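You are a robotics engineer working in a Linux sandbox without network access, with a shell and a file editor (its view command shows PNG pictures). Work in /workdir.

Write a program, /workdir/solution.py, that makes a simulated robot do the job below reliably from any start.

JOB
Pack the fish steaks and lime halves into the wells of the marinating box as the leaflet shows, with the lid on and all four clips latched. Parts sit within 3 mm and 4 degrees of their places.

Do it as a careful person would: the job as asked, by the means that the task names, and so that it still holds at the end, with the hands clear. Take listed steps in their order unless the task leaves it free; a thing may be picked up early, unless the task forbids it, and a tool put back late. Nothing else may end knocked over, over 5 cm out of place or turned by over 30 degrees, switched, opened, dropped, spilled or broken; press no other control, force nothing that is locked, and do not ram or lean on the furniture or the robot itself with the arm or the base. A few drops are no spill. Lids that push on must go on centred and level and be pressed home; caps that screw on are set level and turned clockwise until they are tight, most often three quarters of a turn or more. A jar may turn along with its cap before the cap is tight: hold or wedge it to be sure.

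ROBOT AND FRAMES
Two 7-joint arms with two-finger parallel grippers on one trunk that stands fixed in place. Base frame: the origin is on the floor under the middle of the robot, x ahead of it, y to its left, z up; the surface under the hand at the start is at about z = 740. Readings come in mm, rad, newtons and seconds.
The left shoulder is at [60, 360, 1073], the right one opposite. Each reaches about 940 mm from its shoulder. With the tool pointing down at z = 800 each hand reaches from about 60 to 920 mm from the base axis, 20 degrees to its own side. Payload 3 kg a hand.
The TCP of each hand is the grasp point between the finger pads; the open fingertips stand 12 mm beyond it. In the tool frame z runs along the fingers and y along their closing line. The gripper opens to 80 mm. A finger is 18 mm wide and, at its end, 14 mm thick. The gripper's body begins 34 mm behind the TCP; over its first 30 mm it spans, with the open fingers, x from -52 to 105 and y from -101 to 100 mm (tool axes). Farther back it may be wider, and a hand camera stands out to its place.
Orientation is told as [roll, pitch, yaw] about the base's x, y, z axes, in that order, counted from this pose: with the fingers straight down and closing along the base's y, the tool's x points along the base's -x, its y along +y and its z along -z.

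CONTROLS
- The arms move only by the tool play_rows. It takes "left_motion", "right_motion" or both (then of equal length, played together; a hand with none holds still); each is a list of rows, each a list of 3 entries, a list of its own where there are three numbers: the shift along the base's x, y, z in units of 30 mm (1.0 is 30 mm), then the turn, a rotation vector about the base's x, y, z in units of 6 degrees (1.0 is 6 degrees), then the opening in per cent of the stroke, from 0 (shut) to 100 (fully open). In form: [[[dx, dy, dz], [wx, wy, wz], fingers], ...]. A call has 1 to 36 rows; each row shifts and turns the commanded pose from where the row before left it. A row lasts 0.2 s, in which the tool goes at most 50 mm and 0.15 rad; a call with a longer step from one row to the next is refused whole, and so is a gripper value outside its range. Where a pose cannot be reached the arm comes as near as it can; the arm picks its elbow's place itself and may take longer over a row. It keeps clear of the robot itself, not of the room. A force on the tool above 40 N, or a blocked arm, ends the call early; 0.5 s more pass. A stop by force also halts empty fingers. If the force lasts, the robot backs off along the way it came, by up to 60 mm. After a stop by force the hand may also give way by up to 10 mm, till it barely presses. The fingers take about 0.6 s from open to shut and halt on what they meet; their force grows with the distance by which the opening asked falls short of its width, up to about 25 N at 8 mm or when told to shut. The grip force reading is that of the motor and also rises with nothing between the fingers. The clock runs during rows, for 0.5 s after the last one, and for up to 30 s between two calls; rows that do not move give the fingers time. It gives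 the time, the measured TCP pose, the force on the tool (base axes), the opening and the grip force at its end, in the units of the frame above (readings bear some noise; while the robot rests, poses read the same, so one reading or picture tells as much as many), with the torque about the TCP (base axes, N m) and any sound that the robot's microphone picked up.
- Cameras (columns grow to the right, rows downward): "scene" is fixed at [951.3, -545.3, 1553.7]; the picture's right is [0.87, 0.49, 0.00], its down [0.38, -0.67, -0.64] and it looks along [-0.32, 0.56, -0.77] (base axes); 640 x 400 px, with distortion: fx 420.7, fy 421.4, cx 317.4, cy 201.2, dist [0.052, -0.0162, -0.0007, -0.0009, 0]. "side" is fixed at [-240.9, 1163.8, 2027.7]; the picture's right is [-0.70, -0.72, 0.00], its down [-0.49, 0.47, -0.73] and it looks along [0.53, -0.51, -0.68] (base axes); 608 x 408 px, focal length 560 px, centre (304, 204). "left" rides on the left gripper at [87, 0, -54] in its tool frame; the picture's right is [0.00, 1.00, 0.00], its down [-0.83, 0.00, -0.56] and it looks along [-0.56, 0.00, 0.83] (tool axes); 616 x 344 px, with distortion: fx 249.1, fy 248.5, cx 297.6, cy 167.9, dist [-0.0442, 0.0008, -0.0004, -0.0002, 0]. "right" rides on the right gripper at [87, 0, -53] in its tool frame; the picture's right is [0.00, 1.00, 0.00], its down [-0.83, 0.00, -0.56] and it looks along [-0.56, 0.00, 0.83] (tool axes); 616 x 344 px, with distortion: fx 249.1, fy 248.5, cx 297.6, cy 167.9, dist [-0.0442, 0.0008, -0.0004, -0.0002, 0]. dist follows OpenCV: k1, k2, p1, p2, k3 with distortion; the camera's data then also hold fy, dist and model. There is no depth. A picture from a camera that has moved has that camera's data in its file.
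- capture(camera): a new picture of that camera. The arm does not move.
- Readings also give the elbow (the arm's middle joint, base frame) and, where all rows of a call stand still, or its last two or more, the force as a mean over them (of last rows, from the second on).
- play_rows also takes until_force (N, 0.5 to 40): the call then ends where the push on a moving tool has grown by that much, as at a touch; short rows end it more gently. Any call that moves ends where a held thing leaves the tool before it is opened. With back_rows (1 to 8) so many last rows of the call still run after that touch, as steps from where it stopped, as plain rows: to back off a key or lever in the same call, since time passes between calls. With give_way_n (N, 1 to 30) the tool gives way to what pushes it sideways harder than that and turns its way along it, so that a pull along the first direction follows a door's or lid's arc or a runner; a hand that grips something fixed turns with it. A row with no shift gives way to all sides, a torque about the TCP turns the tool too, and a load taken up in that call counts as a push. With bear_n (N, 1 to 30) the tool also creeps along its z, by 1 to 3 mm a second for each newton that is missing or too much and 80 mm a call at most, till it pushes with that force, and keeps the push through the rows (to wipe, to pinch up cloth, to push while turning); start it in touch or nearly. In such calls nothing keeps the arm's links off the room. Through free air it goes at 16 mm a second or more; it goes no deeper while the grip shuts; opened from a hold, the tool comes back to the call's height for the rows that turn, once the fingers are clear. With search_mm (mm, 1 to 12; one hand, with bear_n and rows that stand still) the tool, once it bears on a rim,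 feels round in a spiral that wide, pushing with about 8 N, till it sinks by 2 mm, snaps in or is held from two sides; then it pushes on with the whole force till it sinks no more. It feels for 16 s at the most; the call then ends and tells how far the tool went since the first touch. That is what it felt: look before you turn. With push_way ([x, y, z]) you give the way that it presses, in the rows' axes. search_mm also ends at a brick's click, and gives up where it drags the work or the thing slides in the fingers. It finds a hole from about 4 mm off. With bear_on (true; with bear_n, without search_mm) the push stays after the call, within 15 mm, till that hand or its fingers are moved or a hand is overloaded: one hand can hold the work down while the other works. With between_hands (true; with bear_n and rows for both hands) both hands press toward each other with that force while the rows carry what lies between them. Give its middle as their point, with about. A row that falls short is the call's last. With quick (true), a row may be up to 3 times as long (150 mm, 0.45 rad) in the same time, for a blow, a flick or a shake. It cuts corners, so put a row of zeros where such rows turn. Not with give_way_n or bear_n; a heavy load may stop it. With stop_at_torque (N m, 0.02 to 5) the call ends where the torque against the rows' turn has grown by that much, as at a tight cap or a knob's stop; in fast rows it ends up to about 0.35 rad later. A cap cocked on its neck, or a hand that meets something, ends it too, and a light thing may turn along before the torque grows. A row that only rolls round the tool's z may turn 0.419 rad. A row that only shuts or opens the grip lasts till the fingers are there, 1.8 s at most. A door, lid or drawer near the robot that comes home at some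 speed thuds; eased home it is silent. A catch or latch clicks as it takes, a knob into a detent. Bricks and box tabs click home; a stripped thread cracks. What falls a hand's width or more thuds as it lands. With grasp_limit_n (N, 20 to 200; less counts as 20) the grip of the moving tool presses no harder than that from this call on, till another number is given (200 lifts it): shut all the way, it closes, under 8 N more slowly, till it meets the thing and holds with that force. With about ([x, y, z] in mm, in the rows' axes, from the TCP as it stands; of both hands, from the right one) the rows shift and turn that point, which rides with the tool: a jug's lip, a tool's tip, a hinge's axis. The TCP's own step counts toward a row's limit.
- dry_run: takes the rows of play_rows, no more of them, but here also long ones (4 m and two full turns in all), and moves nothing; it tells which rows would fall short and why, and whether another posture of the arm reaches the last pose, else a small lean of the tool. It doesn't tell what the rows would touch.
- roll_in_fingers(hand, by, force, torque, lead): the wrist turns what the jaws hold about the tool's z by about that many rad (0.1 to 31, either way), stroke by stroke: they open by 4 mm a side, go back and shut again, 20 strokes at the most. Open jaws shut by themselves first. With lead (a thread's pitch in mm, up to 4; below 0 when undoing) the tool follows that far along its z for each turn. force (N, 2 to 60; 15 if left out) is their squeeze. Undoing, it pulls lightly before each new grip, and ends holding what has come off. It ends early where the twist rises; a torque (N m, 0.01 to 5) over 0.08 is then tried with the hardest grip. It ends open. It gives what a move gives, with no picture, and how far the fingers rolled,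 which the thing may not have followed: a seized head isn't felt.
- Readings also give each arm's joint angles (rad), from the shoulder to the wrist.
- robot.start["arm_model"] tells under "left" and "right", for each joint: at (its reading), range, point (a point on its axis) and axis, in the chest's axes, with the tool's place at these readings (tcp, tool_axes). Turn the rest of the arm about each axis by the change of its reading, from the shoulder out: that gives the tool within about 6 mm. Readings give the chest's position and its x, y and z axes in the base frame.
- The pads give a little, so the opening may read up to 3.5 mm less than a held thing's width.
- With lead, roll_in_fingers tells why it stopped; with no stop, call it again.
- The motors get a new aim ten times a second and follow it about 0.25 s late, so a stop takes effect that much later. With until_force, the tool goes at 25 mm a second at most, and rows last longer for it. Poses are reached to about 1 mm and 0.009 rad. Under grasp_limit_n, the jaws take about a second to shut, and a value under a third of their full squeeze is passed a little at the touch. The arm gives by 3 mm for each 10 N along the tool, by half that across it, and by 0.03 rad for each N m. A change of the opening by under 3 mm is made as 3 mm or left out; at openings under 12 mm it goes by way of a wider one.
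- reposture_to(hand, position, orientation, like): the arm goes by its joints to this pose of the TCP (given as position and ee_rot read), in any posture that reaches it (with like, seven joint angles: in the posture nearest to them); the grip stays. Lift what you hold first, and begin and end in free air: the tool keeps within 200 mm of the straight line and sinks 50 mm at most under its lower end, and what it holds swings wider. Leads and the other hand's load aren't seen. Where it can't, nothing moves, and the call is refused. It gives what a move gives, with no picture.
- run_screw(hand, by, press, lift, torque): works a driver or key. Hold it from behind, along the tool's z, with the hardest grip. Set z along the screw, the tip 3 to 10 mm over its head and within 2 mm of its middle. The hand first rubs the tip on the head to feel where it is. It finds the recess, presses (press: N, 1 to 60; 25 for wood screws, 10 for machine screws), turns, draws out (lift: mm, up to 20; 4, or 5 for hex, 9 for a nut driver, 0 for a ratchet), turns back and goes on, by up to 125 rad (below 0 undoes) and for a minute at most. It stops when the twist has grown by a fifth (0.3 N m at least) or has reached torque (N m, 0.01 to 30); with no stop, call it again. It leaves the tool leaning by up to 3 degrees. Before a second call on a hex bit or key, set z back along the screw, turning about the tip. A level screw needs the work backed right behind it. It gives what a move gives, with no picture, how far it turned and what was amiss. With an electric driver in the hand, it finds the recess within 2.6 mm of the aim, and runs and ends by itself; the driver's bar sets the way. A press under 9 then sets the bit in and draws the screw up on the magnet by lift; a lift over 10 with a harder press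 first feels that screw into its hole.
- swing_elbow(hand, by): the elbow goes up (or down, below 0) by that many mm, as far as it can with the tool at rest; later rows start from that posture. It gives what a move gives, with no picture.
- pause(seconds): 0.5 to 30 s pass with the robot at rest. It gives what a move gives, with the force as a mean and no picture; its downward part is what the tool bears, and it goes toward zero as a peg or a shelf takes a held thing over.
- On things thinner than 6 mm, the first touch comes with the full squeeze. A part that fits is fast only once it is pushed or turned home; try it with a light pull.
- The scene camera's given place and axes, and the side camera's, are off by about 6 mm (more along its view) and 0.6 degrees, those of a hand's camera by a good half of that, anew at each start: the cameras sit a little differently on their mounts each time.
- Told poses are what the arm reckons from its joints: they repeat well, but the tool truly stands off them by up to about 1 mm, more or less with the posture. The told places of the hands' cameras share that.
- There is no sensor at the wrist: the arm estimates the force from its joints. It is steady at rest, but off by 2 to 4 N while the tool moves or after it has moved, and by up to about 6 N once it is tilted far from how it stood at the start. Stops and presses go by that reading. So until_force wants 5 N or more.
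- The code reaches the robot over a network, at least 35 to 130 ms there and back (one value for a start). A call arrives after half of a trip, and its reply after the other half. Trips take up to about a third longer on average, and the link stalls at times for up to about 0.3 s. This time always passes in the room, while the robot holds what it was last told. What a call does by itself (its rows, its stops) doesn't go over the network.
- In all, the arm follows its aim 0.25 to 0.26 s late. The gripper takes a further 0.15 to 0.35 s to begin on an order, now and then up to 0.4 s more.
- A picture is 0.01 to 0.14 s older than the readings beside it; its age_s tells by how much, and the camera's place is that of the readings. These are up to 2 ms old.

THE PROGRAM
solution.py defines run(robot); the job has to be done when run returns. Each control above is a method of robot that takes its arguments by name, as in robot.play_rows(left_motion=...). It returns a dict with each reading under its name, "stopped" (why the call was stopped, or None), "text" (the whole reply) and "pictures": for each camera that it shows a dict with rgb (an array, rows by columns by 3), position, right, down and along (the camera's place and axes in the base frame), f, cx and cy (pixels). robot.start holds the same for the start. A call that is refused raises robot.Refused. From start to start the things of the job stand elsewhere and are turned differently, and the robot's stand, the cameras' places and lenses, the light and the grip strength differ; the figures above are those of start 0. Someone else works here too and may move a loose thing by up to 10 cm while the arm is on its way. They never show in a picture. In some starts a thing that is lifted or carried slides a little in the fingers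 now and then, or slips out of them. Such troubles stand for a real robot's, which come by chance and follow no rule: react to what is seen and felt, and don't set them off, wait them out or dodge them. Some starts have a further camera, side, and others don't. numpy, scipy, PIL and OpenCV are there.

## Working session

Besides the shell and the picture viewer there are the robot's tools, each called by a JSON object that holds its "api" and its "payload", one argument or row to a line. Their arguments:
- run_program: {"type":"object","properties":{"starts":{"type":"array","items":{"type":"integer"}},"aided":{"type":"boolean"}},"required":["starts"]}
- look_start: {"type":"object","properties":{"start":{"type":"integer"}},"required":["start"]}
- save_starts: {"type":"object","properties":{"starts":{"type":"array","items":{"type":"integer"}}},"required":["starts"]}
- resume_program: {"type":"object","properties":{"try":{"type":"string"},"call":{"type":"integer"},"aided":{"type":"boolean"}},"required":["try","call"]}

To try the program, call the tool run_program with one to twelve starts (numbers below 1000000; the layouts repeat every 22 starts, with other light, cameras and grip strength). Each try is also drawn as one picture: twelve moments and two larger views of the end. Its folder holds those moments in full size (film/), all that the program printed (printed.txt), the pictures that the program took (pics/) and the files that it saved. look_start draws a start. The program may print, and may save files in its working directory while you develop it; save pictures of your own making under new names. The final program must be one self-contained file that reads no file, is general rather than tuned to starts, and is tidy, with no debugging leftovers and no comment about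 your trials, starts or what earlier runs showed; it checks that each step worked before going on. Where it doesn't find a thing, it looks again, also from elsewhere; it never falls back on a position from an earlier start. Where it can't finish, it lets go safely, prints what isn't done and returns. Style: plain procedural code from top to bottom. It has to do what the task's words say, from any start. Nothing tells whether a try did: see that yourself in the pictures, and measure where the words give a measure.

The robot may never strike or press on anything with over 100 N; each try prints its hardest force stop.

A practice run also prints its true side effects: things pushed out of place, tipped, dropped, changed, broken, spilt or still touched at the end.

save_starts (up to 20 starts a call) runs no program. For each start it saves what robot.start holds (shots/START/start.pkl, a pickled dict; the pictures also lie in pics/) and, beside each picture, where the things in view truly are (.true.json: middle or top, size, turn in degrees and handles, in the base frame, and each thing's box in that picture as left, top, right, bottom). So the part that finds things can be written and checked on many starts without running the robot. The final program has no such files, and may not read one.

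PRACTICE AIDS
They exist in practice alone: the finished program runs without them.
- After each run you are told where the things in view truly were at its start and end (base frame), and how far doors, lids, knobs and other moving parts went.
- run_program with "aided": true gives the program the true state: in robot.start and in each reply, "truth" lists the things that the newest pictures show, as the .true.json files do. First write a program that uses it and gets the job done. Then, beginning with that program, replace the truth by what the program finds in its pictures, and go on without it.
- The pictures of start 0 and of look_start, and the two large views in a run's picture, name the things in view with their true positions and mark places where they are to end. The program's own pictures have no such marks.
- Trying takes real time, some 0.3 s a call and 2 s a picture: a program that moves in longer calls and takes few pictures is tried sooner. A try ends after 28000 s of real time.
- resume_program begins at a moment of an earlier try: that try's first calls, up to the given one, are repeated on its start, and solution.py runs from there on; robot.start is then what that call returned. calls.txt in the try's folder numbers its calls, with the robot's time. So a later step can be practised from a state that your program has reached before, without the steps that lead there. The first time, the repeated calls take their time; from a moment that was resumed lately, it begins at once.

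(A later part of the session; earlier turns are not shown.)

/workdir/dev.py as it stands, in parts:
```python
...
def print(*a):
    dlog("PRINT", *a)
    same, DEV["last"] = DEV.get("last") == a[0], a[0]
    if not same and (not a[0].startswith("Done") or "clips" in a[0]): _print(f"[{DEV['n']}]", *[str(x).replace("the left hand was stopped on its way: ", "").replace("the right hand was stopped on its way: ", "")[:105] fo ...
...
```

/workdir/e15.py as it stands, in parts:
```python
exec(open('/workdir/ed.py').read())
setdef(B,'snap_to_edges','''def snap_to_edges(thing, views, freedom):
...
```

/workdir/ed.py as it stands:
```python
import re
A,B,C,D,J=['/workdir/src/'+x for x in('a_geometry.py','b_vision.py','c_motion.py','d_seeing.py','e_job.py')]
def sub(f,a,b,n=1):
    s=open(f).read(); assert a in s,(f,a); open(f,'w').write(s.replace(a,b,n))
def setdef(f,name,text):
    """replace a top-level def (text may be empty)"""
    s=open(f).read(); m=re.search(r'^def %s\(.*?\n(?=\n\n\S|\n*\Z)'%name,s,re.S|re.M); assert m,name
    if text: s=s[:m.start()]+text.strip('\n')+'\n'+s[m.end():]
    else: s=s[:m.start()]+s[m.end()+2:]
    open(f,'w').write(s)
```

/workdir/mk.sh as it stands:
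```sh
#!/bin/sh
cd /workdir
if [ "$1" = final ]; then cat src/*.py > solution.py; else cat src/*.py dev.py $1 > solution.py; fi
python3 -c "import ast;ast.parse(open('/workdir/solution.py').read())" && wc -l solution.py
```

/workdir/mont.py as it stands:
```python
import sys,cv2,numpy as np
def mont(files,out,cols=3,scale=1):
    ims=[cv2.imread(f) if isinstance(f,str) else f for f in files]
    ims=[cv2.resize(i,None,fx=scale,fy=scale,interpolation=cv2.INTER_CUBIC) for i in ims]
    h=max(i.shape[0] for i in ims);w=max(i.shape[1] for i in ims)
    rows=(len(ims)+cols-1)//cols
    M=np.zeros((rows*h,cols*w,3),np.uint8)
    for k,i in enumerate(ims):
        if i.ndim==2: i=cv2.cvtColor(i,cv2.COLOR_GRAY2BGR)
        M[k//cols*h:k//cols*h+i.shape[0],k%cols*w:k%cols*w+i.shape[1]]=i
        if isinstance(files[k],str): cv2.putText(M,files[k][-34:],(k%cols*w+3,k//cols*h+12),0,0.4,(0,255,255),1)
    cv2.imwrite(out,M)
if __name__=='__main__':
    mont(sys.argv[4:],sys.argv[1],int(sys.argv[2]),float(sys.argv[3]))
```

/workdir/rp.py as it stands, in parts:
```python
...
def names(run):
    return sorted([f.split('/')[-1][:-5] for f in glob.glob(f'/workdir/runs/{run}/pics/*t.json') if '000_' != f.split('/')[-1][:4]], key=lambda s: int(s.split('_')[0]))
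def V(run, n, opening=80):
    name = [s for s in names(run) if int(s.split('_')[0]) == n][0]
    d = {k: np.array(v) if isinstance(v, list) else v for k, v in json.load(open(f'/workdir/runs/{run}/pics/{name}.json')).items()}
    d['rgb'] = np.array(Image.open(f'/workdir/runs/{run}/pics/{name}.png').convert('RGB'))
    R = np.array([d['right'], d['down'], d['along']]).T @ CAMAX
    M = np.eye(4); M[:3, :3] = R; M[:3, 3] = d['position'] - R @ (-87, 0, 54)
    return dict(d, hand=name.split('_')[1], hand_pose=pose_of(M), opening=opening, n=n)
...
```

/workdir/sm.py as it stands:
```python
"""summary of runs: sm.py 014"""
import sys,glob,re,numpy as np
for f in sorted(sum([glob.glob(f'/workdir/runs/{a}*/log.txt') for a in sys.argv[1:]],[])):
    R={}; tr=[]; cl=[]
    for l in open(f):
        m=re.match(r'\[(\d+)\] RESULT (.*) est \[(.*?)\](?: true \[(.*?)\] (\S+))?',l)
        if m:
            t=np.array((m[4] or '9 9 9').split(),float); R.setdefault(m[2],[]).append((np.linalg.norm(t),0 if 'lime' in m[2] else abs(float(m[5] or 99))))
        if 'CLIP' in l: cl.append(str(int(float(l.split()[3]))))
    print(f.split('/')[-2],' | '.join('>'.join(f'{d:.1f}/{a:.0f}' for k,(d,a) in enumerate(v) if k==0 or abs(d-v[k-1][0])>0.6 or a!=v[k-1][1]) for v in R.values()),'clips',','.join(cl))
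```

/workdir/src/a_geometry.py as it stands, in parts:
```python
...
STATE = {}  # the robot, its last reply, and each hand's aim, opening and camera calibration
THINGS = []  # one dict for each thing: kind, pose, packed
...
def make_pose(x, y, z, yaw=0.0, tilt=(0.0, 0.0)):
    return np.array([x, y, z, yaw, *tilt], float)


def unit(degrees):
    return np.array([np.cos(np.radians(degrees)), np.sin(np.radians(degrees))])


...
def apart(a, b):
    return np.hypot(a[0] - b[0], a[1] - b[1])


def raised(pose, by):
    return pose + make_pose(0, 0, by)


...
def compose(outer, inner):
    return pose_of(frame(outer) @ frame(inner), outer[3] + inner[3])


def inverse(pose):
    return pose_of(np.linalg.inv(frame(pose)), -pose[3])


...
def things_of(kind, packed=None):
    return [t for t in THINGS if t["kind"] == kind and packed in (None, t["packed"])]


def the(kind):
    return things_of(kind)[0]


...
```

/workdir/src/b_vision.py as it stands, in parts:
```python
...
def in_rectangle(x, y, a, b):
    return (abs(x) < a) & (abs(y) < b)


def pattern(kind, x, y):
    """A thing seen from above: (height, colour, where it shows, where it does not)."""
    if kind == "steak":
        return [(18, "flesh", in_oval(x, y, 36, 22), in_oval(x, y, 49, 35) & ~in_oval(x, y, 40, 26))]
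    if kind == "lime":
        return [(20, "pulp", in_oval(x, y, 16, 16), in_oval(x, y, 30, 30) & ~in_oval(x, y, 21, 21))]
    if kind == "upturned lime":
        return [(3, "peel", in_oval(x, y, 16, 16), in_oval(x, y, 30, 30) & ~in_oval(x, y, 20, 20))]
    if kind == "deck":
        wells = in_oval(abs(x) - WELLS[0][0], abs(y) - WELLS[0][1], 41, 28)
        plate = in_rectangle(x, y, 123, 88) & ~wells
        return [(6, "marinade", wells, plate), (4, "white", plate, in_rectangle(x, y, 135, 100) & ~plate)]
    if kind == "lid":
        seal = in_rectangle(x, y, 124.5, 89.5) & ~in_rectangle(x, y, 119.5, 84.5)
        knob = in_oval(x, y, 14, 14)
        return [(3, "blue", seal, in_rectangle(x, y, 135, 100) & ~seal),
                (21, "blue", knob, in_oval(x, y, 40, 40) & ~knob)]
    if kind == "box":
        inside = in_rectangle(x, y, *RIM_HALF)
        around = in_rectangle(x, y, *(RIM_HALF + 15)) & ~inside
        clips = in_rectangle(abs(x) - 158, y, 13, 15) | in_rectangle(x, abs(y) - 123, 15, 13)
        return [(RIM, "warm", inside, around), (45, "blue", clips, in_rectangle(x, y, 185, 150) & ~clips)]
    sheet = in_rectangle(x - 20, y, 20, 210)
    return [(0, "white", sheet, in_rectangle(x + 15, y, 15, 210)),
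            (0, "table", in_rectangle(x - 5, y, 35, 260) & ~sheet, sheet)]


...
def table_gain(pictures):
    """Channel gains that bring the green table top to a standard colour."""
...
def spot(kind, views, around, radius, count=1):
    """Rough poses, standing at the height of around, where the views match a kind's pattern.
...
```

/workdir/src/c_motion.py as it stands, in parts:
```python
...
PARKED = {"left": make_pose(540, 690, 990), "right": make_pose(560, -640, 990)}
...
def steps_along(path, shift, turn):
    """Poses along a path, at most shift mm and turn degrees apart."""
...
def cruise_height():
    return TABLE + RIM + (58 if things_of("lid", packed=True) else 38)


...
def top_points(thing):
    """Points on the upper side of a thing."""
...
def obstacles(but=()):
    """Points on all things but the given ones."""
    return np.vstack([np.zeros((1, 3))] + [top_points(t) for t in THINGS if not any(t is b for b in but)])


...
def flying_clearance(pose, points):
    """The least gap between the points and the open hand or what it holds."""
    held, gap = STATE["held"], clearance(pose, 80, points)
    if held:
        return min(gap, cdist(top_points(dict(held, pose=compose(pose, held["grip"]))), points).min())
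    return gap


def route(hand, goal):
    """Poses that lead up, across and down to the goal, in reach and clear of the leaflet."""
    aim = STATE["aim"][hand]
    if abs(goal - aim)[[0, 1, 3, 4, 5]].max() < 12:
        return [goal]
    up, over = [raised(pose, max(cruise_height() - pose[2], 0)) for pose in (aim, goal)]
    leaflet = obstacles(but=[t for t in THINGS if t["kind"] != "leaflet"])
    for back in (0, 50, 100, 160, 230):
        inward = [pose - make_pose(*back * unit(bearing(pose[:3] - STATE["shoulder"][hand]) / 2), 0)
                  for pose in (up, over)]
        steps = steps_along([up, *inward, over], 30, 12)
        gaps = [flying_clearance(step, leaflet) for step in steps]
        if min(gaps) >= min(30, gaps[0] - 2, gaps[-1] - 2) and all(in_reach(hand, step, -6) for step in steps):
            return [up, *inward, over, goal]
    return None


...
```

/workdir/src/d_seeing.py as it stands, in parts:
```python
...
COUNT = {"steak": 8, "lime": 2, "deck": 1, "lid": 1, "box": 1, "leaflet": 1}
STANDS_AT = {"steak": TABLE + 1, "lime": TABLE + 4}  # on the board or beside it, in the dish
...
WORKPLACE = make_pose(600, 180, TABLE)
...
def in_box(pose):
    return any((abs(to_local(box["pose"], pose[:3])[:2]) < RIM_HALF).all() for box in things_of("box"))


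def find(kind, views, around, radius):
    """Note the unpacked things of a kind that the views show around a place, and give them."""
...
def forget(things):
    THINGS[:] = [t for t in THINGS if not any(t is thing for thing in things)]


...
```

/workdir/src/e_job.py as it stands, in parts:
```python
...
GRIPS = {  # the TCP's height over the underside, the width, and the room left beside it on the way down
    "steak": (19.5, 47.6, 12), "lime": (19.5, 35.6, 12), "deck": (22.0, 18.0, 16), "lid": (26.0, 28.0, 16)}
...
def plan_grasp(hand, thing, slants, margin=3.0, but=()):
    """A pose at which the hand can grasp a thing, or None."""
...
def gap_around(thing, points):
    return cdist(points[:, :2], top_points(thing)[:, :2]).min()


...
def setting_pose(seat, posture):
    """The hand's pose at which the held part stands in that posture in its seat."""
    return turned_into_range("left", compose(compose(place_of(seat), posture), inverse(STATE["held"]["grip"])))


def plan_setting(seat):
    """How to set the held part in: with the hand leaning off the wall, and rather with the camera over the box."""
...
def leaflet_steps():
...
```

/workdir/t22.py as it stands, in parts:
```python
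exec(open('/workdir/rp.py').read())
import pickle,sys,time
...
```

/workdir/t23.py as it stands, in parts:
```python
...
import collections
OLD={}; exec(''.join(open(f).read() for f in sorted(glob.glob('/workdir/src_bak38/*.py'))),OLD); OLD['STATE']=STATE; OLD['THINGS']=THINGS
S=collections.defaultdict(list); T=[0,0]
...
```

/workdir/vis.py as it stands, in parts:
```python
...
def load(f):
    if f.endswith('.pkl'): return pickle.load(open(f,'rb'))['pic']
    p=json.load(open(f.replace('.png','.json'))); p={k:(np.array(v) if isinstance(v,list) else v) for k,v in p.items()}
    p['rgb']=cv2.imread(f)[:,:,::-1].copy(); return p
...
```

```bash
cd /workdir && cat > e16.py <<'E'
exec(open('/workdir/ed.py').read())
sub(B,'''    sheet = in_rectangle(x - 20, y, 20, 210)
    return [(0, "white", sheet, in_rectangle(x + 15, y, 15, 210)),
            (0, "table", in_rectangle(x - 5, y, 35, 260) & ~sheet, sheet)]
''','''    sheet, before = in_rectangle(x - 20, y, 20, 210), in_rectangle(x + 15, y, 15, 210)
    beside = in_rectangle(x - 20, abs(y) - 238, 20, 22)
    return [(0, "white", sheet, before), (0, "table", before, sheet), (0, "table", beside, sheet)]
''')
E
python3 e16.py; cat > t24.py <<'E'
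exec(open('/workdir/rp.py').read())
OLD={}; exec(''.join(open(f).read() for f in sorted(glob.glob('/workdir/src_bak38/*.py'))),OLD); OLD['STATE']=STATE; OLD['THINGS']=THINGS
runs={}
for r in sorted(glob.glob('runs/0[23]*')):
    if len(names(r[5:]))>16 and int(r[5:8]) not in (22,23,26,30,31,32,33): runs[int(r.split('start')[1])]=r[5:]
import pickle; LAY={}
for s,run in sorted(runs.items()):
    THINGS.clear(); STATE.update(gain={},mount={h:np.zeros(6) for h in PARKED})
    vs=[V(run,int(x.split('_')[0])) for x in names(run)[:6]]
    for h in PARKED: STATE['gain'][h]=table_gain([v for v in vs if v['hand']==h])
    print(s,*[" ".join(f"{a:.2f}@{p[[0,1,3]].astype(int).tolist()}".replace(" ","") for a,p in f('leaflet',vs,WORKPLACE,640,2))+" |" for f in (OLD['spot'],spot)])
    for kind in ("leaflet", "box", "deck", "lid", "lime", "steak"): find(kind, vs, WORKPLACE, 640)
    LAY[s]=list(THINGS)
pickle.dump(LAY,open('tmp/lay.pkl','wb'))
E
python3 t24.py
```

```text
22 0.86@[960,144,2] 0.49@[528,585,-12] | 0.86@[960,150,2] 0.52@[531,588,-14] |
23 0.88@[957,198,0] 0.50@[495,663,-2] | 0.88@[957,198,0] 0.53@[495,660,-2] |
24 0.88@[714,243,0] 0.68@[939,681,0] | 0.89@[717,243,0] 0.61@[939,675,0] |
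25 0.70@[876,198,-2] 0.43@[1122,585,0] | 0.72@[876,201,0] 0.45@[438,-24,4] |
26 0.68@[900,228,-6] 0.49@[447,486,4] | 0.66@[897,228,-8] 0.54@[438,-102,-2] |
27 0.74@[873,96,12] 0.49@[1122,582,0] | 0.75@[873,96,12] 0.52@[441,588,-4] |
28 0.90@[951,123,8] 0.52@[504,522,-4] | 0.91@[951,123,8] 0.54@[498,-21,-4] |
29 0.78@[939,285,-6] 0.49@[519,600,-8] | 0.80@[939,285,-6] 0.52@[522,618,-8] |
30 0.86@[960,183,0] 0.46@[480,456,0] | 0.89@[960,186,0] 0.51@[480,459,0] |
31 0.76@[948,141,-10] 0.42@[216,795,2] | 0.76@[948,138,-10] 0.42@[486,-84,4] |
32 0.73@[861,213,4] 0.50@[474,585,-8] | 0.76@[861,210,4] 0.53@[471,561,-8] |
33 0.72@[843,81,-4] 0.71@[1083,603,0] | 0.73@[843,78,-4] 0.57@[1083,630,0] |
34 0.91@[924,306,-2] 0.51@[477,561,6] | 0.91@[924,303,-2] 0.60@[444,72,0] |
35 0.85@[837,15,-6] 0.62@[1086,534,0] | 0.84@[834,9,-6] 0.53@[441,471,2] |
36 0.87@[894,219,-6] 0.51@[459,549,0] | 0.86@[891,204,-6] 0.54@[459,549,0] |
37 0.86@[819,159,4] 0.61@[1083,636,0] | 0.86@[819,159,4] 0.52@[1083,750,0] |
38 0.61@[861,171,2] 0.51@[468,456,-6] | 0.63@[861,171,2] 0.53@[486,621,-4] |
39 0.73@[918,126,-4] 0.48@[537,468,6] | 0.71@[918,123,-4] 0.48@[525,588,6] |
40 0.86@[888,144,0] 0.50@[462,528,6] | 0.87@[888,144,0] 0.53@[462,531,6] |
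41 0.89@[957,54,-2] 0.50@[504,519,-6] | 0.88@[957,51,-2] 0.53@[504,513,-6] |
42 0.82@[867,144,2] 0.48@[447,636,-8] | 0.82@[867,144,2] 0.52@[447,639,-8] |
43 0.58@[885,144,0] 0.49@[582,507,12] | 0.60@[885,144,0] 0.57@[489,60,4] |
44 0.91@[963,150,2] 0.50@[534,591,-14] | 0.90@[963,153,2] 0.53@[534,591,-14] |
45 0.87@[963,210,-2] 0.50@[495,633,-2] | 0.84@[963,210,-2] 0.53@[495,624,-2] |
46 0.88@[717,240,0] 0.70@[939,672,2] | 0.89@[717,237,0] 0.61@[936,675,0] |
47 0.71@[873,195,-2] 0.42@[1122,576,0] | 0.74@[873,195,0] 0.46@[438,-21,2] |
48 0.62@[894,228,-6] 0.49@[441,495,4] | 0.63@[894,228,-6] 0.53@[435,-99,0] |
49 0.73@[873,96,10] 0.50@[441,588,-4] | 0.74@[876,90,10] 0.53@[441,588,-4] |
```

```bash
cd /workdir && cat > e17.py <<'E'
exec(open('/workdir/ed.py').read())
sub(D,'''    for kind in ("leaflet", "box", "deck", "lid", "lime", "steak"):
        if kind in GRIPS or not things_of(kind):
            find(kind, views, WORKPLACE, 640)
''','''    if not things_of("box"):
        find("box", views, WORKPLACE, 640)
    if things_of("box") and not things_of("leaflet"):
        find("leaflet", views, the("box")["pose"] + make_pose(300, 0, 0), 260)
    for kind in GRIPS:
        find(kind, views, WORKPLACE, 640)
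''')
E
python3 e17.py; cat > t24.py <<'E'
exec(open('/workdir/rp.py').read())
runs={}
for r in sorted(glob.glob('runs/0[23]*')):
    if len(names(r[5:]))>16 and int(r[5:8]) not in (22,23,26,30,31,32,33): runs[int(r.split('start')[1])]=r[5:]
for s,run in sorted(runs.items()):
    THINGS.clear(); STATE.update(gain={},mount={h:np.zeros(6) for h in PARKED})
    vs=[V(run,int(x.split('_')[0])) for x in names(run)[:6]]
    for h in PARKED: STATE['gain'][h]=table_gain([v for v in vs if v['hand']==h])
    b=spot('box',vs,WORKPLACE,640,2); find('box',vs,WORKPLACE,640); bp=the('box')['pose']
    print(s,f"box {b[0][0]:.2f}/{b[1][0]:.2f}"," ".join(f"{a:.2f}@{(p-bp*[1,1,0,0,0,0])[[0,1,3]].astype(int).tolist()}".replace(" ","") for a,p in spot('leaflet',vs,bp+make_pose(300,0,0),260,2)),end=' ')
    find('leaflet',vs,bp+make_pose(300,0,0),260)
    print(*[f"{k} "+"/".join(f"{x[0]:.2f}" for x in [y for y in spot(k,vs,raised(WORKPLACE,STANDS_AT.get(k,740)-740),640,COUNT[k]+3) if not in_box(y[1])][COUNT[k]-1:COUNT[k]+1]) for k in GRIPS])
E
python3 t24.py
```

```text
22 box 0.83/0.25 0.86@[222,-39,2] 0.38@[255,231,-18] steak 0.85/0.38 lime 0.88/0.29 deck 0.81/0.31 lid 0.76/0.39
23 box 0.82/0.32 0.90@[219,-75,0] 0.37@[255,156,-18] steak 0.75/0.32 lime 0.85/0.38 deck 0.80/0.29 lid 0.77/0.36
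24 box 0.86/0.34 0.90@[222,-48,0] 0.40@[237,186,-12] steak 0.82 lime 0.70/0.28 deck 0.88/0.31 lid 0.81/0.37
25 box 0.76/0.27 0.74@[195,39,0] 0.27@[276,258,-30] steak 0.84/0.30 lime 0.70/0.29 deck 0.81/0.29 lid 0.79/0.36
26 box 0.79/0.28 0.70@[168,9,-8] 0.27@[129,-222,-12] steak 0.71 lime 0.83/0.28 deck 0.87/0.31 lid 0.76/0.37
27 box 0.83/0.29 0.80@[195,-84,12] 0.35@[213,150,-14] steak 0.80/0.32 lime 0.90/0.29 deck 0.86/0.31 lid 0.74/0.36
28 box 0.85/0.34 0.91@[252,-48,8] 0.33@[231,186,0] steak 0.87/0.37 lime 0.77/0.29 deck 0.83/0.29 lid 0.79/0.34
29 box 0.77/0.32 0.86@[198,48,-6] 0.34@[162,-183,-12] steak 0.88/0.37 lime 0.79/0.30 deck 0.82/0.27 lid 0.78/0.37
30 box 0.84/0.29 0.90@[201,57,0] 0.31@[363,-258,0] steak 0.83/0.33 lime 0.88/0.29 deck 0.77/0.30 lid 0.68/0.30
31 box 0.78/0.31 0.78@[207,-60,-10] 0.29@[282,162,-30] steak 0.67/0.35 lime 0.70/0.31 deck 0.81/0.30 lid 0.74/0.34
32 box 0.82/0.29 0.84@[168,-18,4] 0.35@[189,-252,6] steak 0.85 lime 0.83/0.28 deck 0.85/0.29 lid 0.81/0.41
33 box 0.83/0.26 0.76@[195,-114,-4] 0.40@[444,258,4] steak 0.74 lime 0.82/0.27 deck 0.84/0.29 lid 0.75/0.38
34 box 0.88/0.34 0.91@[297,-21,-2] 0.41@[330,-252,18] steak 0.63 lime 0.92/0.34 deck 0.84/0.34 lid 0.70/0.36
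35 box 0.86/0.31 0.84@[207,-138,-6] 0.45@[459,258,0] steak 0.87/0.26 lime 0.90/0.29 deck 0.89/0.32 lid 0.77/0.35
36 box 0.85/0.32 0.86@[255,-63,-6] 0.35@[288,168,-12] steak 0.88 lime 0.94/0.28 deck 0.86/0.32 lid 0.76/0.36
37 box 0.83/0.30 0.87@[201,-36,4] 0.42@[213,198,-12] steak 0.81 lime 0.81/0.27 deck 0.84/0.30 lid 0.79/0.33
38 box 0.81/0.28 0.72@[171,-96,2] 0.32@[435,258,0] steak 0.82/0.33 lime 0.92/0.31 deck 0.83/0.31 lid 0.80/0.35
39 box 0.81/0.32 0.71@[246,-111,-4] 0.39@[279,120,-16] steak 0.67/0.27 lime 0.70/0.28 deck 0.75/0.37 lid 0.59/0.28
40 box 0.81/0.32 0.87@[237,-42,0] 0.43@[255,192,-12] steak 0.82/0.32 lime 0.91/0.28 deck 0.84/0.31 lid 0.79/0.38
41 box 0.88/0.32 0.88@[255,-150,-2] 0.36@[294,81,-18] steak 0.83/0.37 lime 0.82/0.29 deck 0.82/0.30 lid 0.78/0.35
42 box 0.86/0.32 0.82@[228,-144,2] 0.39@[480,258,0] steak 0.87 lime 0.92/0.27 deck 0.88/0.31 lid 0.78/0.35
43 box 0.86/0.32 0.65@[168,-168,0] 0.45@[405,258,0] steak 0.87/0.30 lime 0.76/0.36 deck 0.84/0.36 lid 0.74/0.35
44 box 0.85/0.25 0.91@[222,-36,2] 0.40@[255,228,-18] steak 0.82/0.39 lime 0.83/0.29 deck 0.82/0.30 lid 0.76/0.39
45 box 0.86/0.32 0.85@[222,-66,-2] 0.36@[258,165,-18] steak 0.75/0.32 lime 0.74/0.38 deck 0.80/0.28 lid 0.77/0.38
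46 box 0.84/0.33 0.90@[222,-51,0] 0.41@[444,258,0] steak 0.89/0.26 lime 0.72/0.29 deck 0.88/0.31 lid 0.76/0.39
47 box 0.81/0.27 0.76@[195,36,0] 0.25@[444,-258,0] steak 0.85/0.30 lime 0.94/0.28 deck 0.80/0.28 lid 0.72/0.37
48 box 0.72/0.27 0.66@[168,3,-6] 0.26@[384,258,0] steak 0.59 lime 0.76/0.27 deck 0.78/0.26 lid 0.57/0.36
49 box 0.85/0.31 0.77@[198,-84,12] 0.35@[213,150,-14] steak 0.86/0.33 lime 0.93/0.29 deck 0.84/0.31 lid 0.76/0.35
```

```bash
cd /workdir && cat > t25.py <<'E'
from off import *
import copy
LAY=pickle.load(open('tmp/lay.pkl','rb')); rng=np.random.default_rng(0)
steps=leaflet_steps()
for s in range(22,44):
  out=[]
  for kind,seat in (('deck',steps[1][2][0]),('lid',steps[4][2][0])):
    for i in range(5):
        THINGS[:]=copy.deepcopy(LAY[s])
        STATE.update(shoulder={'left':np.array([60,360,1073.]),'right':np.array([60,-360,1073.])},aim={h:p.copy() for h,p in PARKED.items()},clips=dict.fromkeys(CLIPS,70),held=None,beyond=[])
        STATE['aim']['left'][3]=rng.uniform(-130,30)
        t=the(kind)
        if i: t['pose']=t['pose']+make_pose(*rng.uniform(40,90)*unit(rng.uniform(0,360)),0,rng.uniform(-20,20))
        if gap_around(t,obstacles([t]))<8: continue
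        g=next((g for sl in (PLAIN,PITCHED) if (g:=plan_grasp('left',t,sl)) is not None),None)
        if g is None: out.append('far'); continue
        forget([t]); STATE['held']=dict(t,grip=compose(inverse(g),t['pose']),hand='left'); STATE['aim']['left']=raised(g,cruise_height()-g[2])
        try: goal=setting_pose(seat,plan_setting(seat))
        except Trouble: out.append('noset'); continue
        goal=raised(goal,cruise_height()-goal[2]); path=route('left',goal)
        L=top_points(the('leaflet'))
        if path is None: out.append(f"NOROUTE({flying_clearance(STATE['aim']['left'],L):.0f},{flying_clearance(goal,L):.0f})"); continue
        out.append(f"{apart(path[0],path[1]):.0f}:{min(flying_clearance(p,L) for p in steps_along(path,8,3)):.0f}")
    out.append('|')
  print(s,*out)
E
time python3 t25.py
```

```text
22 0:107 0:107 0:107 0:107 0:107 | far far 50:27 50:15 far |
23 0:97 0:97 | 0:77 far far |
24 0:99 0:99 0:99 0:99 | 50:41 100:57 160:57 50:36 |
25 0:87 0:87 0:87 | 0:35 50:49 50:51 |
26 0:70 0:70 0:70 | 0:48 |
27 0:64 0:64 0:64 0:64 0:64 | 100:44 100:52 160:55 160:42 |
28 0:122 0:134 0:122 0:120 | 0:70 0:56 far |
29 0:70 0:70 0:70 0:70 | 0:39 |
30 0:105 0:94 0:101 | 0:87 |
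31 0:96 0:96 0:96 0:96 0:96 | 0:72 0:63 0:40 0:70 0:71 |
32 0:71 0:71 0:71 0:71 0:71 | 50:36 50:37 NOROUTE(26,70) 50:37 |
33 0:89 0:89 0:89 | 50:61 0:37 50:57 0:35 |
34 0:134 0:134 0:134 | 0:69 far 0:53 0:57 |
35 0:123 0:108 0:113 0:123 0:108 | 0:61 0:63 0:87 0:79 0:43 |
36 0:134 0:129 0:129 0:134 0:134 | 0:34 far 0:34 |
37 0:116 0:109 0:94 0:109 0:93 | 50:27 160:33 100:53 50:31 |
38 0:72 0:72 0:72 0:72 | 50:42 50:36 50:28 50:41 100:61 |
39 0:128 0:134 0:123 | 50:58 100:37 far |
40 0:119 0:133 | 50:39 100:41 50:57 100:24 |
41 0:134 0:133 | 0:79 0:91 0:94 |
42 0:127 0:127 0:134 | 50:44 100:37 0:34 50:59 50:30 |
43 0:66 0:74 | far far far far |
real	0m45.246s
user	0m44.561s
sys	0m0.064s
```

```bash
cd /workdir && cat > e18.py <<'E'
exec(open('/workdir/ed.py').read())
sub(C,'for back in (0, 50, 100, 160, 230):','for least, back in itertools.product((35, 20), (0, 50, 100, 160, 230)):')
sub(C,'min(30, gaps[0] - 2, gaps[-1] - 2)','min(least, gaps[0] - 2, gaps[-1] - 2)')
sub(C,'steps_along([up, *inward, over], 30, 12)','steps_along([up, *inward, over], 20, 6)')
E
python3 e18.py; python3 chk.py; ./mk.sh
```

```text
unused set()
unused local fit {'unknown'}
1649 solution.py
```

{"api": "run_program", "payload": {
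  "starts": [46,47,49,50],
  "aided": true
}}

```text
start 46: the program ran to its end; ended at 1028 s after 546 calls; force stops 0; side effects: none; picture: runs/041_start46/film.png
truly, at the start (base frame, mm): steel marinating box middle [494.0, 289.0, 773.0], turned 27.0 degrees; white upper deck middle [351.0, 603.0, 755.0], turned -112.0 degrees; clear box lid middle [654.0, 608.0, 756.0], turned 1.0 degrees; turmeric rubbed fish steak middle [249.0, -4.0, 751.0], turned 93.0 degrees; turmeric rubbed fish steak middle [281.0, -181.0, 751.0], turned 89.0 degrees; turmeric rubbed fish steak middle [368.0, -99.0, 751.0], turned 107.0 degrees; turmeric rubbed fish steak middle [517.0, -248.0, 749.0], turned -73.0 degrees; turmeric rubbed fish steak middle [618.0, -56.0, 749.0], turned 52.0 degrees; turmeric rubbed fish steak middle [603.0, 88.0, 749.0], turned 23.0 degrees; turmeric rubbed fish steak middle [734.0, -103.0, 749.0], turned -71.0 degrees; turmeric rubbed fish steak middle [395.0, 91.0, 749.0], turned 166.0 degrees; lime half middle [259.0, 179.0, 754.0], turned -90.0 degrees; lime half middle [259.0, 111.0, 754.0], turned -90.0 degrees; front box clip middle [549.0, 180.0, 781.0], turned to 70.0 degrees (shut 0.0, open 70.0); left box clip middle [354.0, 218.0, 781.0], turned to 70.0 degrees (shut 0.0, open 70.0); back box clip middle [439.0, 398.0, 781.0], turned to 70.0 degrees (shut 0.0, open 70.0)
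truly, at the end (base frame, mm): steel marinating box middle [493.0, 290.0, 773.0], turned 27.0 degrees; white upper deck middle [492.0, 290.0, 787.0], turned -152.0 degrees; clear box lid middle [492.0, 291.0, 816.0], turned 27.0 degrees; turmeric rubbed fish steak middle [540.0, 362.0, 755.0], turned -153.0 degrees; turmeric rubbed fish steak middle [408.0, 295.0, 755.0], turned 28.0 degrees; turmeric rubbed fish steak middle [579.0, 286.0, 755.0], turned -153.0 degrees; turmeric rubbed fish steak middle [538.0, 362.0, 785.0], turned 27.0 degrees; turmeric rubbed fish steak middle [447.0, 219.0, 755.0], turned 27.0 degrees; turmeric rubbed fish steak middle [447.0, 219.0, 785.0], turned -153.0 degrees; turmeric rubbed fish steak middle [577.0, 288.0, 785.0], turned 27.0 degrees; turmeric rubbed fish steak middle [408.0, 295.0, 785.0], turned 28.0 degrees; lime half middle [467.0, 339.0, 786.0], turned -47.0 degrees; lime half middle [518.0, 242.0, 786.0], turned -77.0 degrees; back box clip middle [448.0, 378.0, 798.0], turned to 0.0 degrees (shut 0.0, open 70.0); right box clip middle [612.0, 351.0, 798.0], turned to 0.0 degrees (shut 0.0, open 70.0)
truly, parts that move: front box clip turns from 0 (shut) to 70 (open) degrees: 70 at the start, 0 to 70 on the way, 0 at the end; left box clip turns from 0 (shut) to 70 (open) degrees: 70 at the start, 0 to 70 on the way, 0 at the end; back box clip turns from 0 (shut) to 70 (open) degrees: 70 at the start, 0 to 70 on the way, 0 at the end; right box clip turns from 0 (shut) to 70 (open) degrees: 70 at the start, 0 to 70 on the way, 0 at the end
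[544] Done: the clips

start 47: the program ran to its end; ended at 1089 s after 568 calls; force stops 0; side effects: none; picture: runs/041_start47/film.png
truly, at the start (base frame, mm): steel marinating box middle [681.0, 160.0, 773.0], turned 11.0 degrees; white upper deck middle [505.0, 472.0, 755.0], turned 90.0 degrees; clear box lid middle [755.0, 579.0, 756.0], turned 68.0 degrees; turmeric rubbed fish steak middle [462.0, -50.0, 751.0], turned -8.0 degrees; turmeric rubbed fish steak middle [483.0, -203.0, 751.0], turned 19.0 degrees; turmeric rubbed fish steak middle [673.0, -185.0, 751.0], turned 114.0 degrees; turmeric rubbed fish steak middle [715.0, -309.0, 749.0], turned -6.0 degrees; turmeric rubbed fish steak middle [675.0, -70.0, 751.0], turned -160.0 degrees; turmeric rubbed fish steak middle [813.0, -15.0, 749.0], turned -102.0 degrees; turmeric rubbed fish steak middle [867.0, -118.0, 749.0], turned -169.0 degrees; turmeric rubbed fish steak middle [586.0, -196.0, 751.0], turned -101.0 degrees; lime half middle [461.0, 162.0, 754.0], turned -89.0 degrees; lime half middle [463.0, 94.0, 754.0], turned -89.0 degrees; back box clip middle [658.0, 279.0, 781.0], turned to 70.0 degrees (shut 0.0, open 70.0); left box clip middle [527.0, 129.0, 781.0], turned to 70.0 degrees (shut 0.0, open 70.0); steel fish board middle [610.0, -125.0, 741.0], turned -90.0 degrees
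truly, at the end (base frame, mm): steel marinating box middle [680.0, 160.0, 773.0], turned 11.0 degrees; white upper deck middle [680.0, 159.0, 787.0], turned 11.0 degrees; clear box lid middle [680.0, 159.0, 816.0], turned 11.0 degrees; turmeric rubbed fish steak middle [745.0, 215.0, 755.0], turned 12.0 degrees; turmeric rubbed fish steak middle [760.0, 132.0, 755.0], turned -169.0 degrees; turmeric rubbed fish steak middle [744.0, 215.0, 785.0], turned -170.0 degrees; turmeric rubbed fish steak middle [758.0, 131.0, 785.0], turned -168.0 degrees; turmeric rubbed fish steak middle [600.0, 187.0, 755.0], turned -170.0 degrees; turmeric rubbed fish steak middle [600.0, 186.0, 785.0], turned -168.0 degrees; turmeric rubbed fish steak middle [616.0, 102.0, 785.0], turned -170.0 degrees; turmeric rubbed fish steak middle [616.0, 104.0, 755.0], turned -170.0 degrees; lime half middle [669.0, 214.0, 786.0], turned -137.0 degrees; lime half middle [690.0, 106.0, 786.0], turned -48.0 degrees
truly, parts that move: back box clip turns from 0 (shut) to 70 (open) degrees: 70 at the start, 0.1 to 70 on the way, 0.1 at the end; left box clip turns from 0 (shut) to 70 (open) degrees: 70 at the start, 0 to 70 on the way, 0 at the end; front box clip turns from 0 (shut) to 70 (open) degrees: 70 at the start, 0.1 to 70 on the way, 0.1 at the end; right box clip turns from 0 (shut) to 70 (open) degrees: 70 at the start, 0 to 70 on the way, 0 at the end
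[371] Trouble with the upper steaks: stopped in row 15 (right hand): the held thing left the tool; the commande
[566] Done: the clips

start 49: the program ran to its end; ended at 1034 s after 548 calls; force stops 0; side effects: none; picture: runs/041_start49/film.png
truly, at the start (base frame, mm): steel marinating box middle [681.0, 176.0, 773.0], turned 71.0 degrees; white upper deck middle [534.0, 620.0, 755.0], turned -95.0 degrees; clear box lid middle [853.0, 520.0, 756.0], turned -75.0 degrees; turmeric rubbed fish steak middle [457.0, -51.0, 751.0], turned 14.0 degrees; turmeric rubbed fish steak middle [487.0, -208.0, 751.0], turned 67.0 degrees; turmeric rubbed fish steak middle [569.0, -85.0, 751.0], turned -95.0 degrees; turmeric rubbed fish steak middle [868.0, -173.0, 749.0], turned 170.0 degrees; turmeric rubbed fish steak middle [650.0, -68.0, 751.0], turned -81.0 degrees; turmeric rubbed fish steak middle [599.0, -253.0, 751.0], turned 84.0 degrees; turmeric rubbed fish steak middle [730.0, -70.0, 751.0], turned -81.0 degrees; turmeric rubbed fish steak middle [686.0, -187.0, 751.0], turned -92.0 degrees; lime half middle [473.0, 171.0, 754.0], turned -94.0 degrees; lime half middle [469.0, 103.0, 754.0], turned -94.0 degrees; back box clip middle [566.0, 216.0, 781.0], turned to 70.0 degrees (shut 0.0, open 70.0); small steel dish middle [471.0, 137.0, 744.0], turned -94.0 degrees; steel fish board middle [610.0, -125.0, 741.0], turned -90.0 degrees
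truly, at the end (base frame, mm): steel marinating box middle [681.0, 176.0, 773.0], turned 71.0 degrees; white upper deck middle [681.0, 177.0, 787.0], turned -109.0 degrees; clear box lid middle [681.0, 177.0, 816.0], turned -109.0 degrees; turmeric rubbed fish steak middle [666.0, 260.0, 755.0], turned -109.0 degrees; turmeric rubbed fish steak middle [616.0, 121.0, 755.0], turned 71.0 degrees; turmeric rubbed fish steak middle [746.0, 232.0, 755.0], turned 71.0 degrees; turmeric rubbed fish steak middle [697.0, 94.0, 785.0], turned 71.0 degrees; turmeric rubbed fish steak middle [698.0, 92.0, 755.0], turned -110.0 degrees; turmeric rubbed fish steak middle [745.0, 231.0, 785.0], turned -109.0 degrees; turmeric rubbed fish steak middle [666.0, 260.0, 785.0], turned 70.0 degrees; turmeric rubbed fish steak middle [617.0, 121.0, 785.0], turned -110.0 degrees; lime half middle [630.0, 194.0, 786.0], turned 97.0 degrees; lime half middle [733.0, 158.0, 786.0], turned 7.0 degrees
truly, parts that move: back box clip turns from 0 (shut) to 70 (open) degrees: 70 at the start, 0 to 70 on the way, 0 at the end; left box clip turns from 0 (shut) to 70 (open) degrees: 70 at the start, 0 to 70 on the way, 0 at the end; front box clip turns from 0 (shut) to 70 (open) degrees: 70 at the start, 0.1 to 70 on the way, 0.1 at the end; right box clip turns from 0 (shut) to 70 (open) degrees: 70 at the start, 0 to 70 on the way, 0 at the end
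[546] Done: the clips

start 50: the program ran to its end; ended at 1268 s after 662 calls; force stops 0; side effects: none; picture: runs/041_start50/film.png
truly, at the start (base frame, mm): steel marinating box middle [701.0, 174.0, 773.0], turned 92.0 degrees; white upper deck middle [596.0, 571.0, 755.0], turned 87.0 degrees; clear box lid middle [878.0, 607.0, 756.0], turned 44.0 degrees; turmeric rubbed fish steak middle [671.0, -318.0, 749.0], turned 18.0 degrees; turmeric rubbed fish steak middle [551.0, -270.0, 750.0], turned 85.0 degrees; turmeric rubbed fish steak middle [866.0, -42.0, 749.0], turned -55.0 degrees; turmeric rubbed fish steak middle [533.0, -40.0, 751.0], turned 7.0 degrees; turmeric rubbed fish steak middle [928.0, -226.0, 749.0], turned -116.0 degrees; turmeric rubbed fish steak middle [731.0, -169.0, 751.0], turned 80.0 degrees; turmeric rubbed fish steak middle [780.0, -70.0, 751.0], turned -81.0 degrees; turmeric rubbed fish steak middle [503.0, -148.0, 751.0], turned -58.0 degrees; lime half middle [544.0, 153.0, 754.0], turned -96.0 degrees; lime half middle [538.0, 85.0, 754.0], turned -96.0 degrees; back box clip middle [579.0, 169.0, 781.0], turned to 70.0 degrees (shut 0.0, open 70.0); small steel dish middle [541.0, 119.0, 744.0], turned -96.0 degrees; steel fish board middle [660.0, -125.0, 741.0], turned -90.0 degrees
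truly, at the end (base frame, mm): steel marinating box middle [701.0, 174.0, 773.0], turned 92.0 degrees; white upper deck middle [701.0, 175.0, 787.0], turned 92.0 degrees; clear box lid middle [701.0, 174.0, 816.0], turned 92.0 degrees; turmeric rubbed fish steak middle [740.0, 249.0, 785.0], turned 92.0 degrees; turmeric rubbed fish steak middle [660.0, 99.0, 755.0], turned 92.0 degrees; turmeric rubbed fish steak middle [661.0, 100.0, 785.0], turned -89.0 degrees; turmeric rubbed fish steak middle [655.0, 246.0, 755.0], turned 92.0 degrees; turmeric rubbed fish steak middle [746.0, 102.0, 785.0], turned -88.0 degrees; turmeric rubbed fish steak middle [655.0, 246.0, 785.0], turned 91.0 degrees; turmeric rubbed fish steak middle [746.0, 101.0, 755.0], turned -89.0 degrees; turmeric rubbed fish steak middle [741.0, 248.0, 755.0], turned -89.0 degrees; lime half middle [646.0, 173.0, 786.0], turned 86.0 degrees; lime half middle [756.0, 175.0, 786.0], turned 55.0 degrees
truly, parts that move: back box clip turns from 0 (shut) to 70 (open) degrees: 70 at the start, 0 to 70 on the way, 0 at the end; left box clip turns from 0 (shut) to 70 (open) degrees: 70 at the start, 0 to 70 on the way, 0 at the end; right box clip turns from 0 (shut) to 70 (open) degrees: 70 at the start, 0 to 70 on the way, 0 at the end; front box clip turns from 0 (shut) to 70 (open) degrees: 70 at the start, 0.1 to 70 on the way, 0.1 at the end
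[315] Trouble with the upper steaks: stopped in row 5 (right hand): the held thing left the tool; the commanded
[660] Done: the clips
```

```bash
cd /workdir; python3 lf.py 041; python3 sm.py 041; cat > ev.py <<'E'
# unusual events in dev logs: stops, sounds, forces in free moves, weak fits
import sys,glob,re,collections
for f in sorted(glob.glob(f'/workdir/runs/{sys.argv[1]}*/log.txt')):
    out=[]
    for l in open(f):
        m=re.match(r'\[(\d+)\]    (\w+) (\w+) .* F \[(.*?)\] op .* t [\d.]+ (.*)',l)
        if m:
            F=max(abs(float(x)) for x in m[4].split(',')); r=m[5].split('inhand')[0].strip()
            if m[2]=='push_clip' and r=='heard: click': r=''
            if m[2] in('set_in_plate','slide') and r.startswith('stopped') and 'heard' not in r: r=''
            if r or F>(22 if m[2] in('set_in_plate','pull_clip','slide') else 9): out.append(f"{m[1]}:{m[2]}/{m[3]} F{F:.0f} {re.sub(r'stopped in row | the force on the tool changed by as much.*?(?=heard|$)|.(left|right) hand.','',r)[:50]}")
        m=re.match(r'\[(\d+)\] fit (\w+) (\w+) \[(.*?)\] ([\d.]+) ([\d.]+)',l)
        if m and float(m[5])<0.5: out.append(f"{m[1]}:{m[2]} {m[3]} {m[5]}")
        if 'REPOST' in l or 'marks check_grip False' in l: out.append(l[:28])
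    print(f[14:25],'; '.join(dict.fromkeys(out)))
E
python3 ev.py 041
```

```text
041_start46 located 128 matched 7 of 276 shift px [ 92.7 389.5]
041_start47 located 134 matched 250 of 287 shift px [0.  0.1]
041_start49 located 290 matched 142 of 287 shift px [0. 0.]
041_start50 located 141 matched 178 of 317 shift px [0.  0.1]
041_start46 1.8/0 | 0.5/1 | 0.4/1 | 1.9/0 | 1.0/0 | 2.1/0>0.9/0 | 1.3/0 | 0.7/0 | 1.2/0>1.8/0 | 1.7/0>1.4/1 | 2.1/0 | 1.0/0 clips 70,25,0,70,24,1,70,25,0,70,29,3
041_start47 2.6/1 | 1.2/0 | 0.4/2 | 1.6/0 | 1.4/0 | 0.5/0 | 0.5/0 | 0.5/0 | 0.9/1 | 2.3/1 | 2.8/0 | 1.0/0 clips 70,28,1,70,25,0,70,24,1,70,25,0
041_start49 1.7/0 | 2.2/0 | 0.4/0 | 1.0/1 | 2.2/0 | 1.3/0 | 1.4/0 | 2.4/1 | 0.7/0>1.3/0 | 1.7/1 | 1.2/0 | 0.9/0 clips 70,26,2,70,25,0,70,25,0,70,28,2
041_start50 1.5/0 | 1.5/0>0.4/0 | 1.6/0 | 1.8/0 | 0.0/0 | 1.8/0>0.1/0 | 0.8/0 | 0.9/1 | 0.8/0 | 1.6/0 | 0.7/0>0.8/1 | 1.0/0 clips 70,26,3,70,20,0,70,25,4,70,21,1
041_start46 [41] REPOSTURE left [ 0.1  0; [172] REPOSTURE left [ 0.5  ; [177] REPOSTURE left [ 0.5  ; [187] REPOSTURE left [ 0.   ; 248:put_aside/fetch F2 8 :
041_start47 288:put_aside/fetch F1 8 :; 371:move/fly F2 15 : the held thing left the tool; the commanded p; 399:put_aside/fetch F0 8 :
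041_start49 246:put_aside/fetch F2 8 :; 338:put_aside/fetch F3 8 :
041_start50 54:check_box box 0.45; 54:check_box box 0.46; 79:check_box box 0.43; 122:put_aside/fetch F1 8 :; 162:put_aside/fetch F1 8 :; 315:move/pick F0 5 : the held thing left the tool; the commanded po; 343:put_aside/fetch F2 8 :; 351:line_up steak 0.20; 351:line_up steak 0.17; 399:put_aside/fetch F2 8 :; 416:check_box deck 0.47; 464:set_in_food/pack F3 6 :
```

```bash
cd /workdir && cat acc.py; python3 acc.py 41 2>&1 | tail -12; grep -h RESULT runs/041_start47/log.txt | cut -c1-140
```

```text
import re,glob,sys,numpy as np
np.set_printoptions(precision=2,suppress=True,linewidth=170)
G={}; first={}
for d in sorted(glob.glob('runs/*')):
    if int(d[5:8])<int(sys.argv[1]): continue
    try: T=open(d+'/log.txt').read()
    except: continue
    last={}
    for m in re.finditer(r'RESULT (\w+)\((\S+)\) est \[(.*?)\] true \[(.*?)\] (\S+) tilt \S+ True',T):
        k=(m[1],)+tuple(map(int,m[2].split(','))); e=np.array(m[3].split(),float); t=np.array(m[4].split(),float)
        if m[1]=='lime': e[:2]=-e[1],e[0]
        if k not in last: first.setdefault(k,[]).append([*e[:2],e[3]])
        last[k]=[*e[:2],e[3],*t[:2],float(m[5])]
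    for k,v in last.items():
        if np.hypot(*v[:2])<4: G.setdefault(k,[]).append(v)
for k,v in sorted(G.items(),key=lambda kv:(kv[0][0],kv[0][3])):
    v=np.array(v); d=v[:,3:]-v[:,:3]; r=np.hypot(v[:,3],v[:,4])
    print(k,len(v),'first est',np.median(first[k],0)[:2],'true-est',d.mean(0)[:2],'sd',d.std(0)[:3 if k[0]!='lime' else 2],'true sd',v[:,3:5].std(0),'top',np.sort(r)[-3:])
('deck', 0, 0, 32) 4 first est [ 0.7 -0.3] true-est [0.08 0.03] sd [0.69 0.49 0.17] true sd [1.14 0.62] top [1.03 1.44 2.22]
('lid', 0, 0, 60) 4 first est [ 0.3  -0.25] true-est [-0.3  -0.15] sd [0.48 0.59 0.08] true sd [0.64 0.7 ] top [1.   1.02 1.03]
('lime', 0, 55, 36) 4 first est [-0.65  0.2 ] true-est [0.25 0.13] sd [0.78 0.68] true sd [0.72 0.39] top [0.61 0.86 1.25]
('lime', 0, -55, 36) 4 first est [-0.65  0.25] true-est [ 0.33 -0.25] sd [0.89 0.3 ] true sd [0.96 0.39] top [0.8  1.3  1.43]
('steak', 73, 43, 6) 4 first est [ 1.05 -0.35] true-est [ 0.37 -0.17] sd [0.78 1.01 0.2 ] true sd [0.65 1.12] top [1.7  1.98 2.62]
('steak', 73, -43, 6) 4 first est [0.6 0.3] true-est [ 0.35 -0.15] sd [0.9  0.64 0.34] true sd [0.75 0.37] top [0.72 1.1  2.24]
('steak', -73, 43, 6) 4 first est [-0.45  0.65] true-est [-0.15 -0.5 ] sd [0.79 0.52 0.93] true sd [0.6  0.34] top [0.5  0.5  1.65]
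('steak', -73, -43, 6) 4 first est [-0.5  0.5] true-est [-0.4  -0.73] sd [0.67 1.27 0.58] true sd [0.44 0.88] top [1.08 1.63 1.84]
('steak', 73, 43, 36) 4 first est [ 0.05 -0.7 ] true-est [0.3  0.13] sd [1.24 0.25 0.76] true sd [1.12 0.53] top [0.78 0.81 2.4 ]
('steak', 73, -43, 36) 4 first est [-0.4  0.5] true-est [0.35 0.22] sd [0.8  0.47 0.43] true sd [0.76 0.62] top [0.89 1.32 1.81]
('steak', -73, 43, 36) 4 first est [ 0.1 -0.7] true-est [-0.68 -0.8 ] sd [0.83 1.44 0.43] true sd [0.51 1.21] top [1.73 1.75 2.28]
('steak', -73, -43, 36) 4 first est [-0.2  0.2] true-est [-0.35 -0.63] sd [0.86 0.77 0.41] true sd [1.14 1.21] top [1.22 2.02 2.82]
[67] RESULT steak(73,43,6) est [ 1.1 -0.4  0.   0.5  0.   0. ] true [ 2.5 -0.7  0. ] 1.0 tilt 0.0 True
[90] RESULT steak(73,-43,6) est [ 0.5  0.   0.  -0.2  0.   0. ] true [1.2 0.  0. ] 0.0 tilt 0.0 True
[113] RESULT steak(-73,43,6) est [-0.3  0.6  0.   0.1  0.   0. ] true [-0.2 -0.3  0. ] -2.0 tilt 0.0 True
[134] RESULT steak(-73,-43,6) est [-0.9  1.1  0.   0.5  0.   0. ] true [-1.5  0.4  0. ] 0.0 tilt 0.0 True
[136] RESULT steak(73,43,6) est [ 1.1 -0.4  0.   0.7  0.   0. ] true [ 2.5 -0.8  0. ] 1.0 tilt 0.0 True
[138] RESULT steak(73,-43,6) est [ 0.3  0.   0.  -0.1  0.   0. ] true [1.1 0.  0. ] 0.0 tilt 0.0 True
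[140] RESULT steak(-73,43,6) est [-0.2  0.7  0.  -0.1  0.   0. ] true [-0.1 -0.1  0. ] -2.0 tilt 0.0 True
[142] RESULT steak(-73,-43,6) est [-1.1  1.1  0.   0.8  0.   0. ] true [-1.4  0.3  0. ] 0.0 tilt 0.0 True
[150] RESULT steak(-73,-43,6) est [-1.   0.8  0.   0.5  0.   0. ] true [-0.6 -0.9  0. ] 0.0 tilt 0.0 True
[176] RESULT deck(0,0,32) est [ 0.5 -0.6 -0.6  0.2 -0.   0. ] true [ 0.8 -1.2  0. ] 0.0 tilt 0.0 True
[178] RESULT deck(0,0,32) est [ 0.5 -0.6 -0.7  0.2 -0.1 -0. ] true [ 0.8 -1.2  0. ] 0.0 tilt 0.0 True
[202] RESULT lime(0,55,36) est [ 1.2  0.8 -0.  78.9  0.   0. ] true [-0.5  0.1  0. ] 32.0 tilt 0.0 True
[223] RESULT lime(0,-55,36) est [ 0.7  0.9  0.  78.9  0.   0. ] true [-0.5  0.1  0. ] -59.0 tilt 0.0 True
[225] RESULT lime(0,55,36) est [ 1.1  0.8  0.  79.   0.   0. ] true [-0.6  0.1  0. ] 32.0 tilt 0.0 True
[227] RESULT lime(0,-55,36) est [ 0.7  0.9  0.  78.9  0.   0. ] true [-0.5  0.1  0. ] -59.0 tilt 0.0 True
[272] RESULT steak(73,43,36) est [ 0.2 -0.4  0.  -0.3  0.   0. ] true [ 0.5 -0.2  0. ] 0.0 tilt 0.0 True
[313] RESULT steak(73,-43,36) est [-1.3  0.3  0.   0.7  0.   0. ] true [-0.8  0.5  0. ] 1.0 tilt 0.0 True
[358] RESULT steak(-73,43,36) est [-0.2 -0.9  0.   0.6  0.   0. ] true [-0.6 -2.2  0. ] 1.0 tilt 0.0 True
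[427] RESULT steak(-73,-43,36) est [-0.6 -0.8  0.  -0.5  0.   0. ] true [-1.1 -2.6  0. ] 0.0 tilt 0.0 True
[429] RESULT steak(73,43,36) est [ 0.7 -0.2  0.  -0.8  0.   0. ] true [ 0.6 -0.3  0. ] 0.0 tilt 0.0 True
[431] RESULT steak(73,-43,36) est [-1.2  0.2  0.   0.3  0.   0. ] true [-0.8  0.4  0. ] 1.0 tilt 0.0 True
[433] RESULT steak(-73,43,36) est [-0.1 -0.8  0.   0.9  0.   0. ] true [-0.6 -2.2  0. ] 1.0 tilt 0.0 True
[435] RESULT steak(-73,-43,36) est [-0.5 -0.9  0.  -0.6  0.   0. ] true [-1.1 -2.6  0. ] 0.0 tilt 0.0 True
[462] RESULT lid(0,0,60) est [-0.1 -0.3  1.4 -0.1  0.   0.1] true [-0.2 -1.   0. ] 0.0 tilt 0.0 True
[464] RESULT lid(0,0,60) est [-0.  -0.3  1.4 -0.1 -0.1  0.1] true [-0.2 -1.   0. ] 0.0 tilt 0.0 True
```

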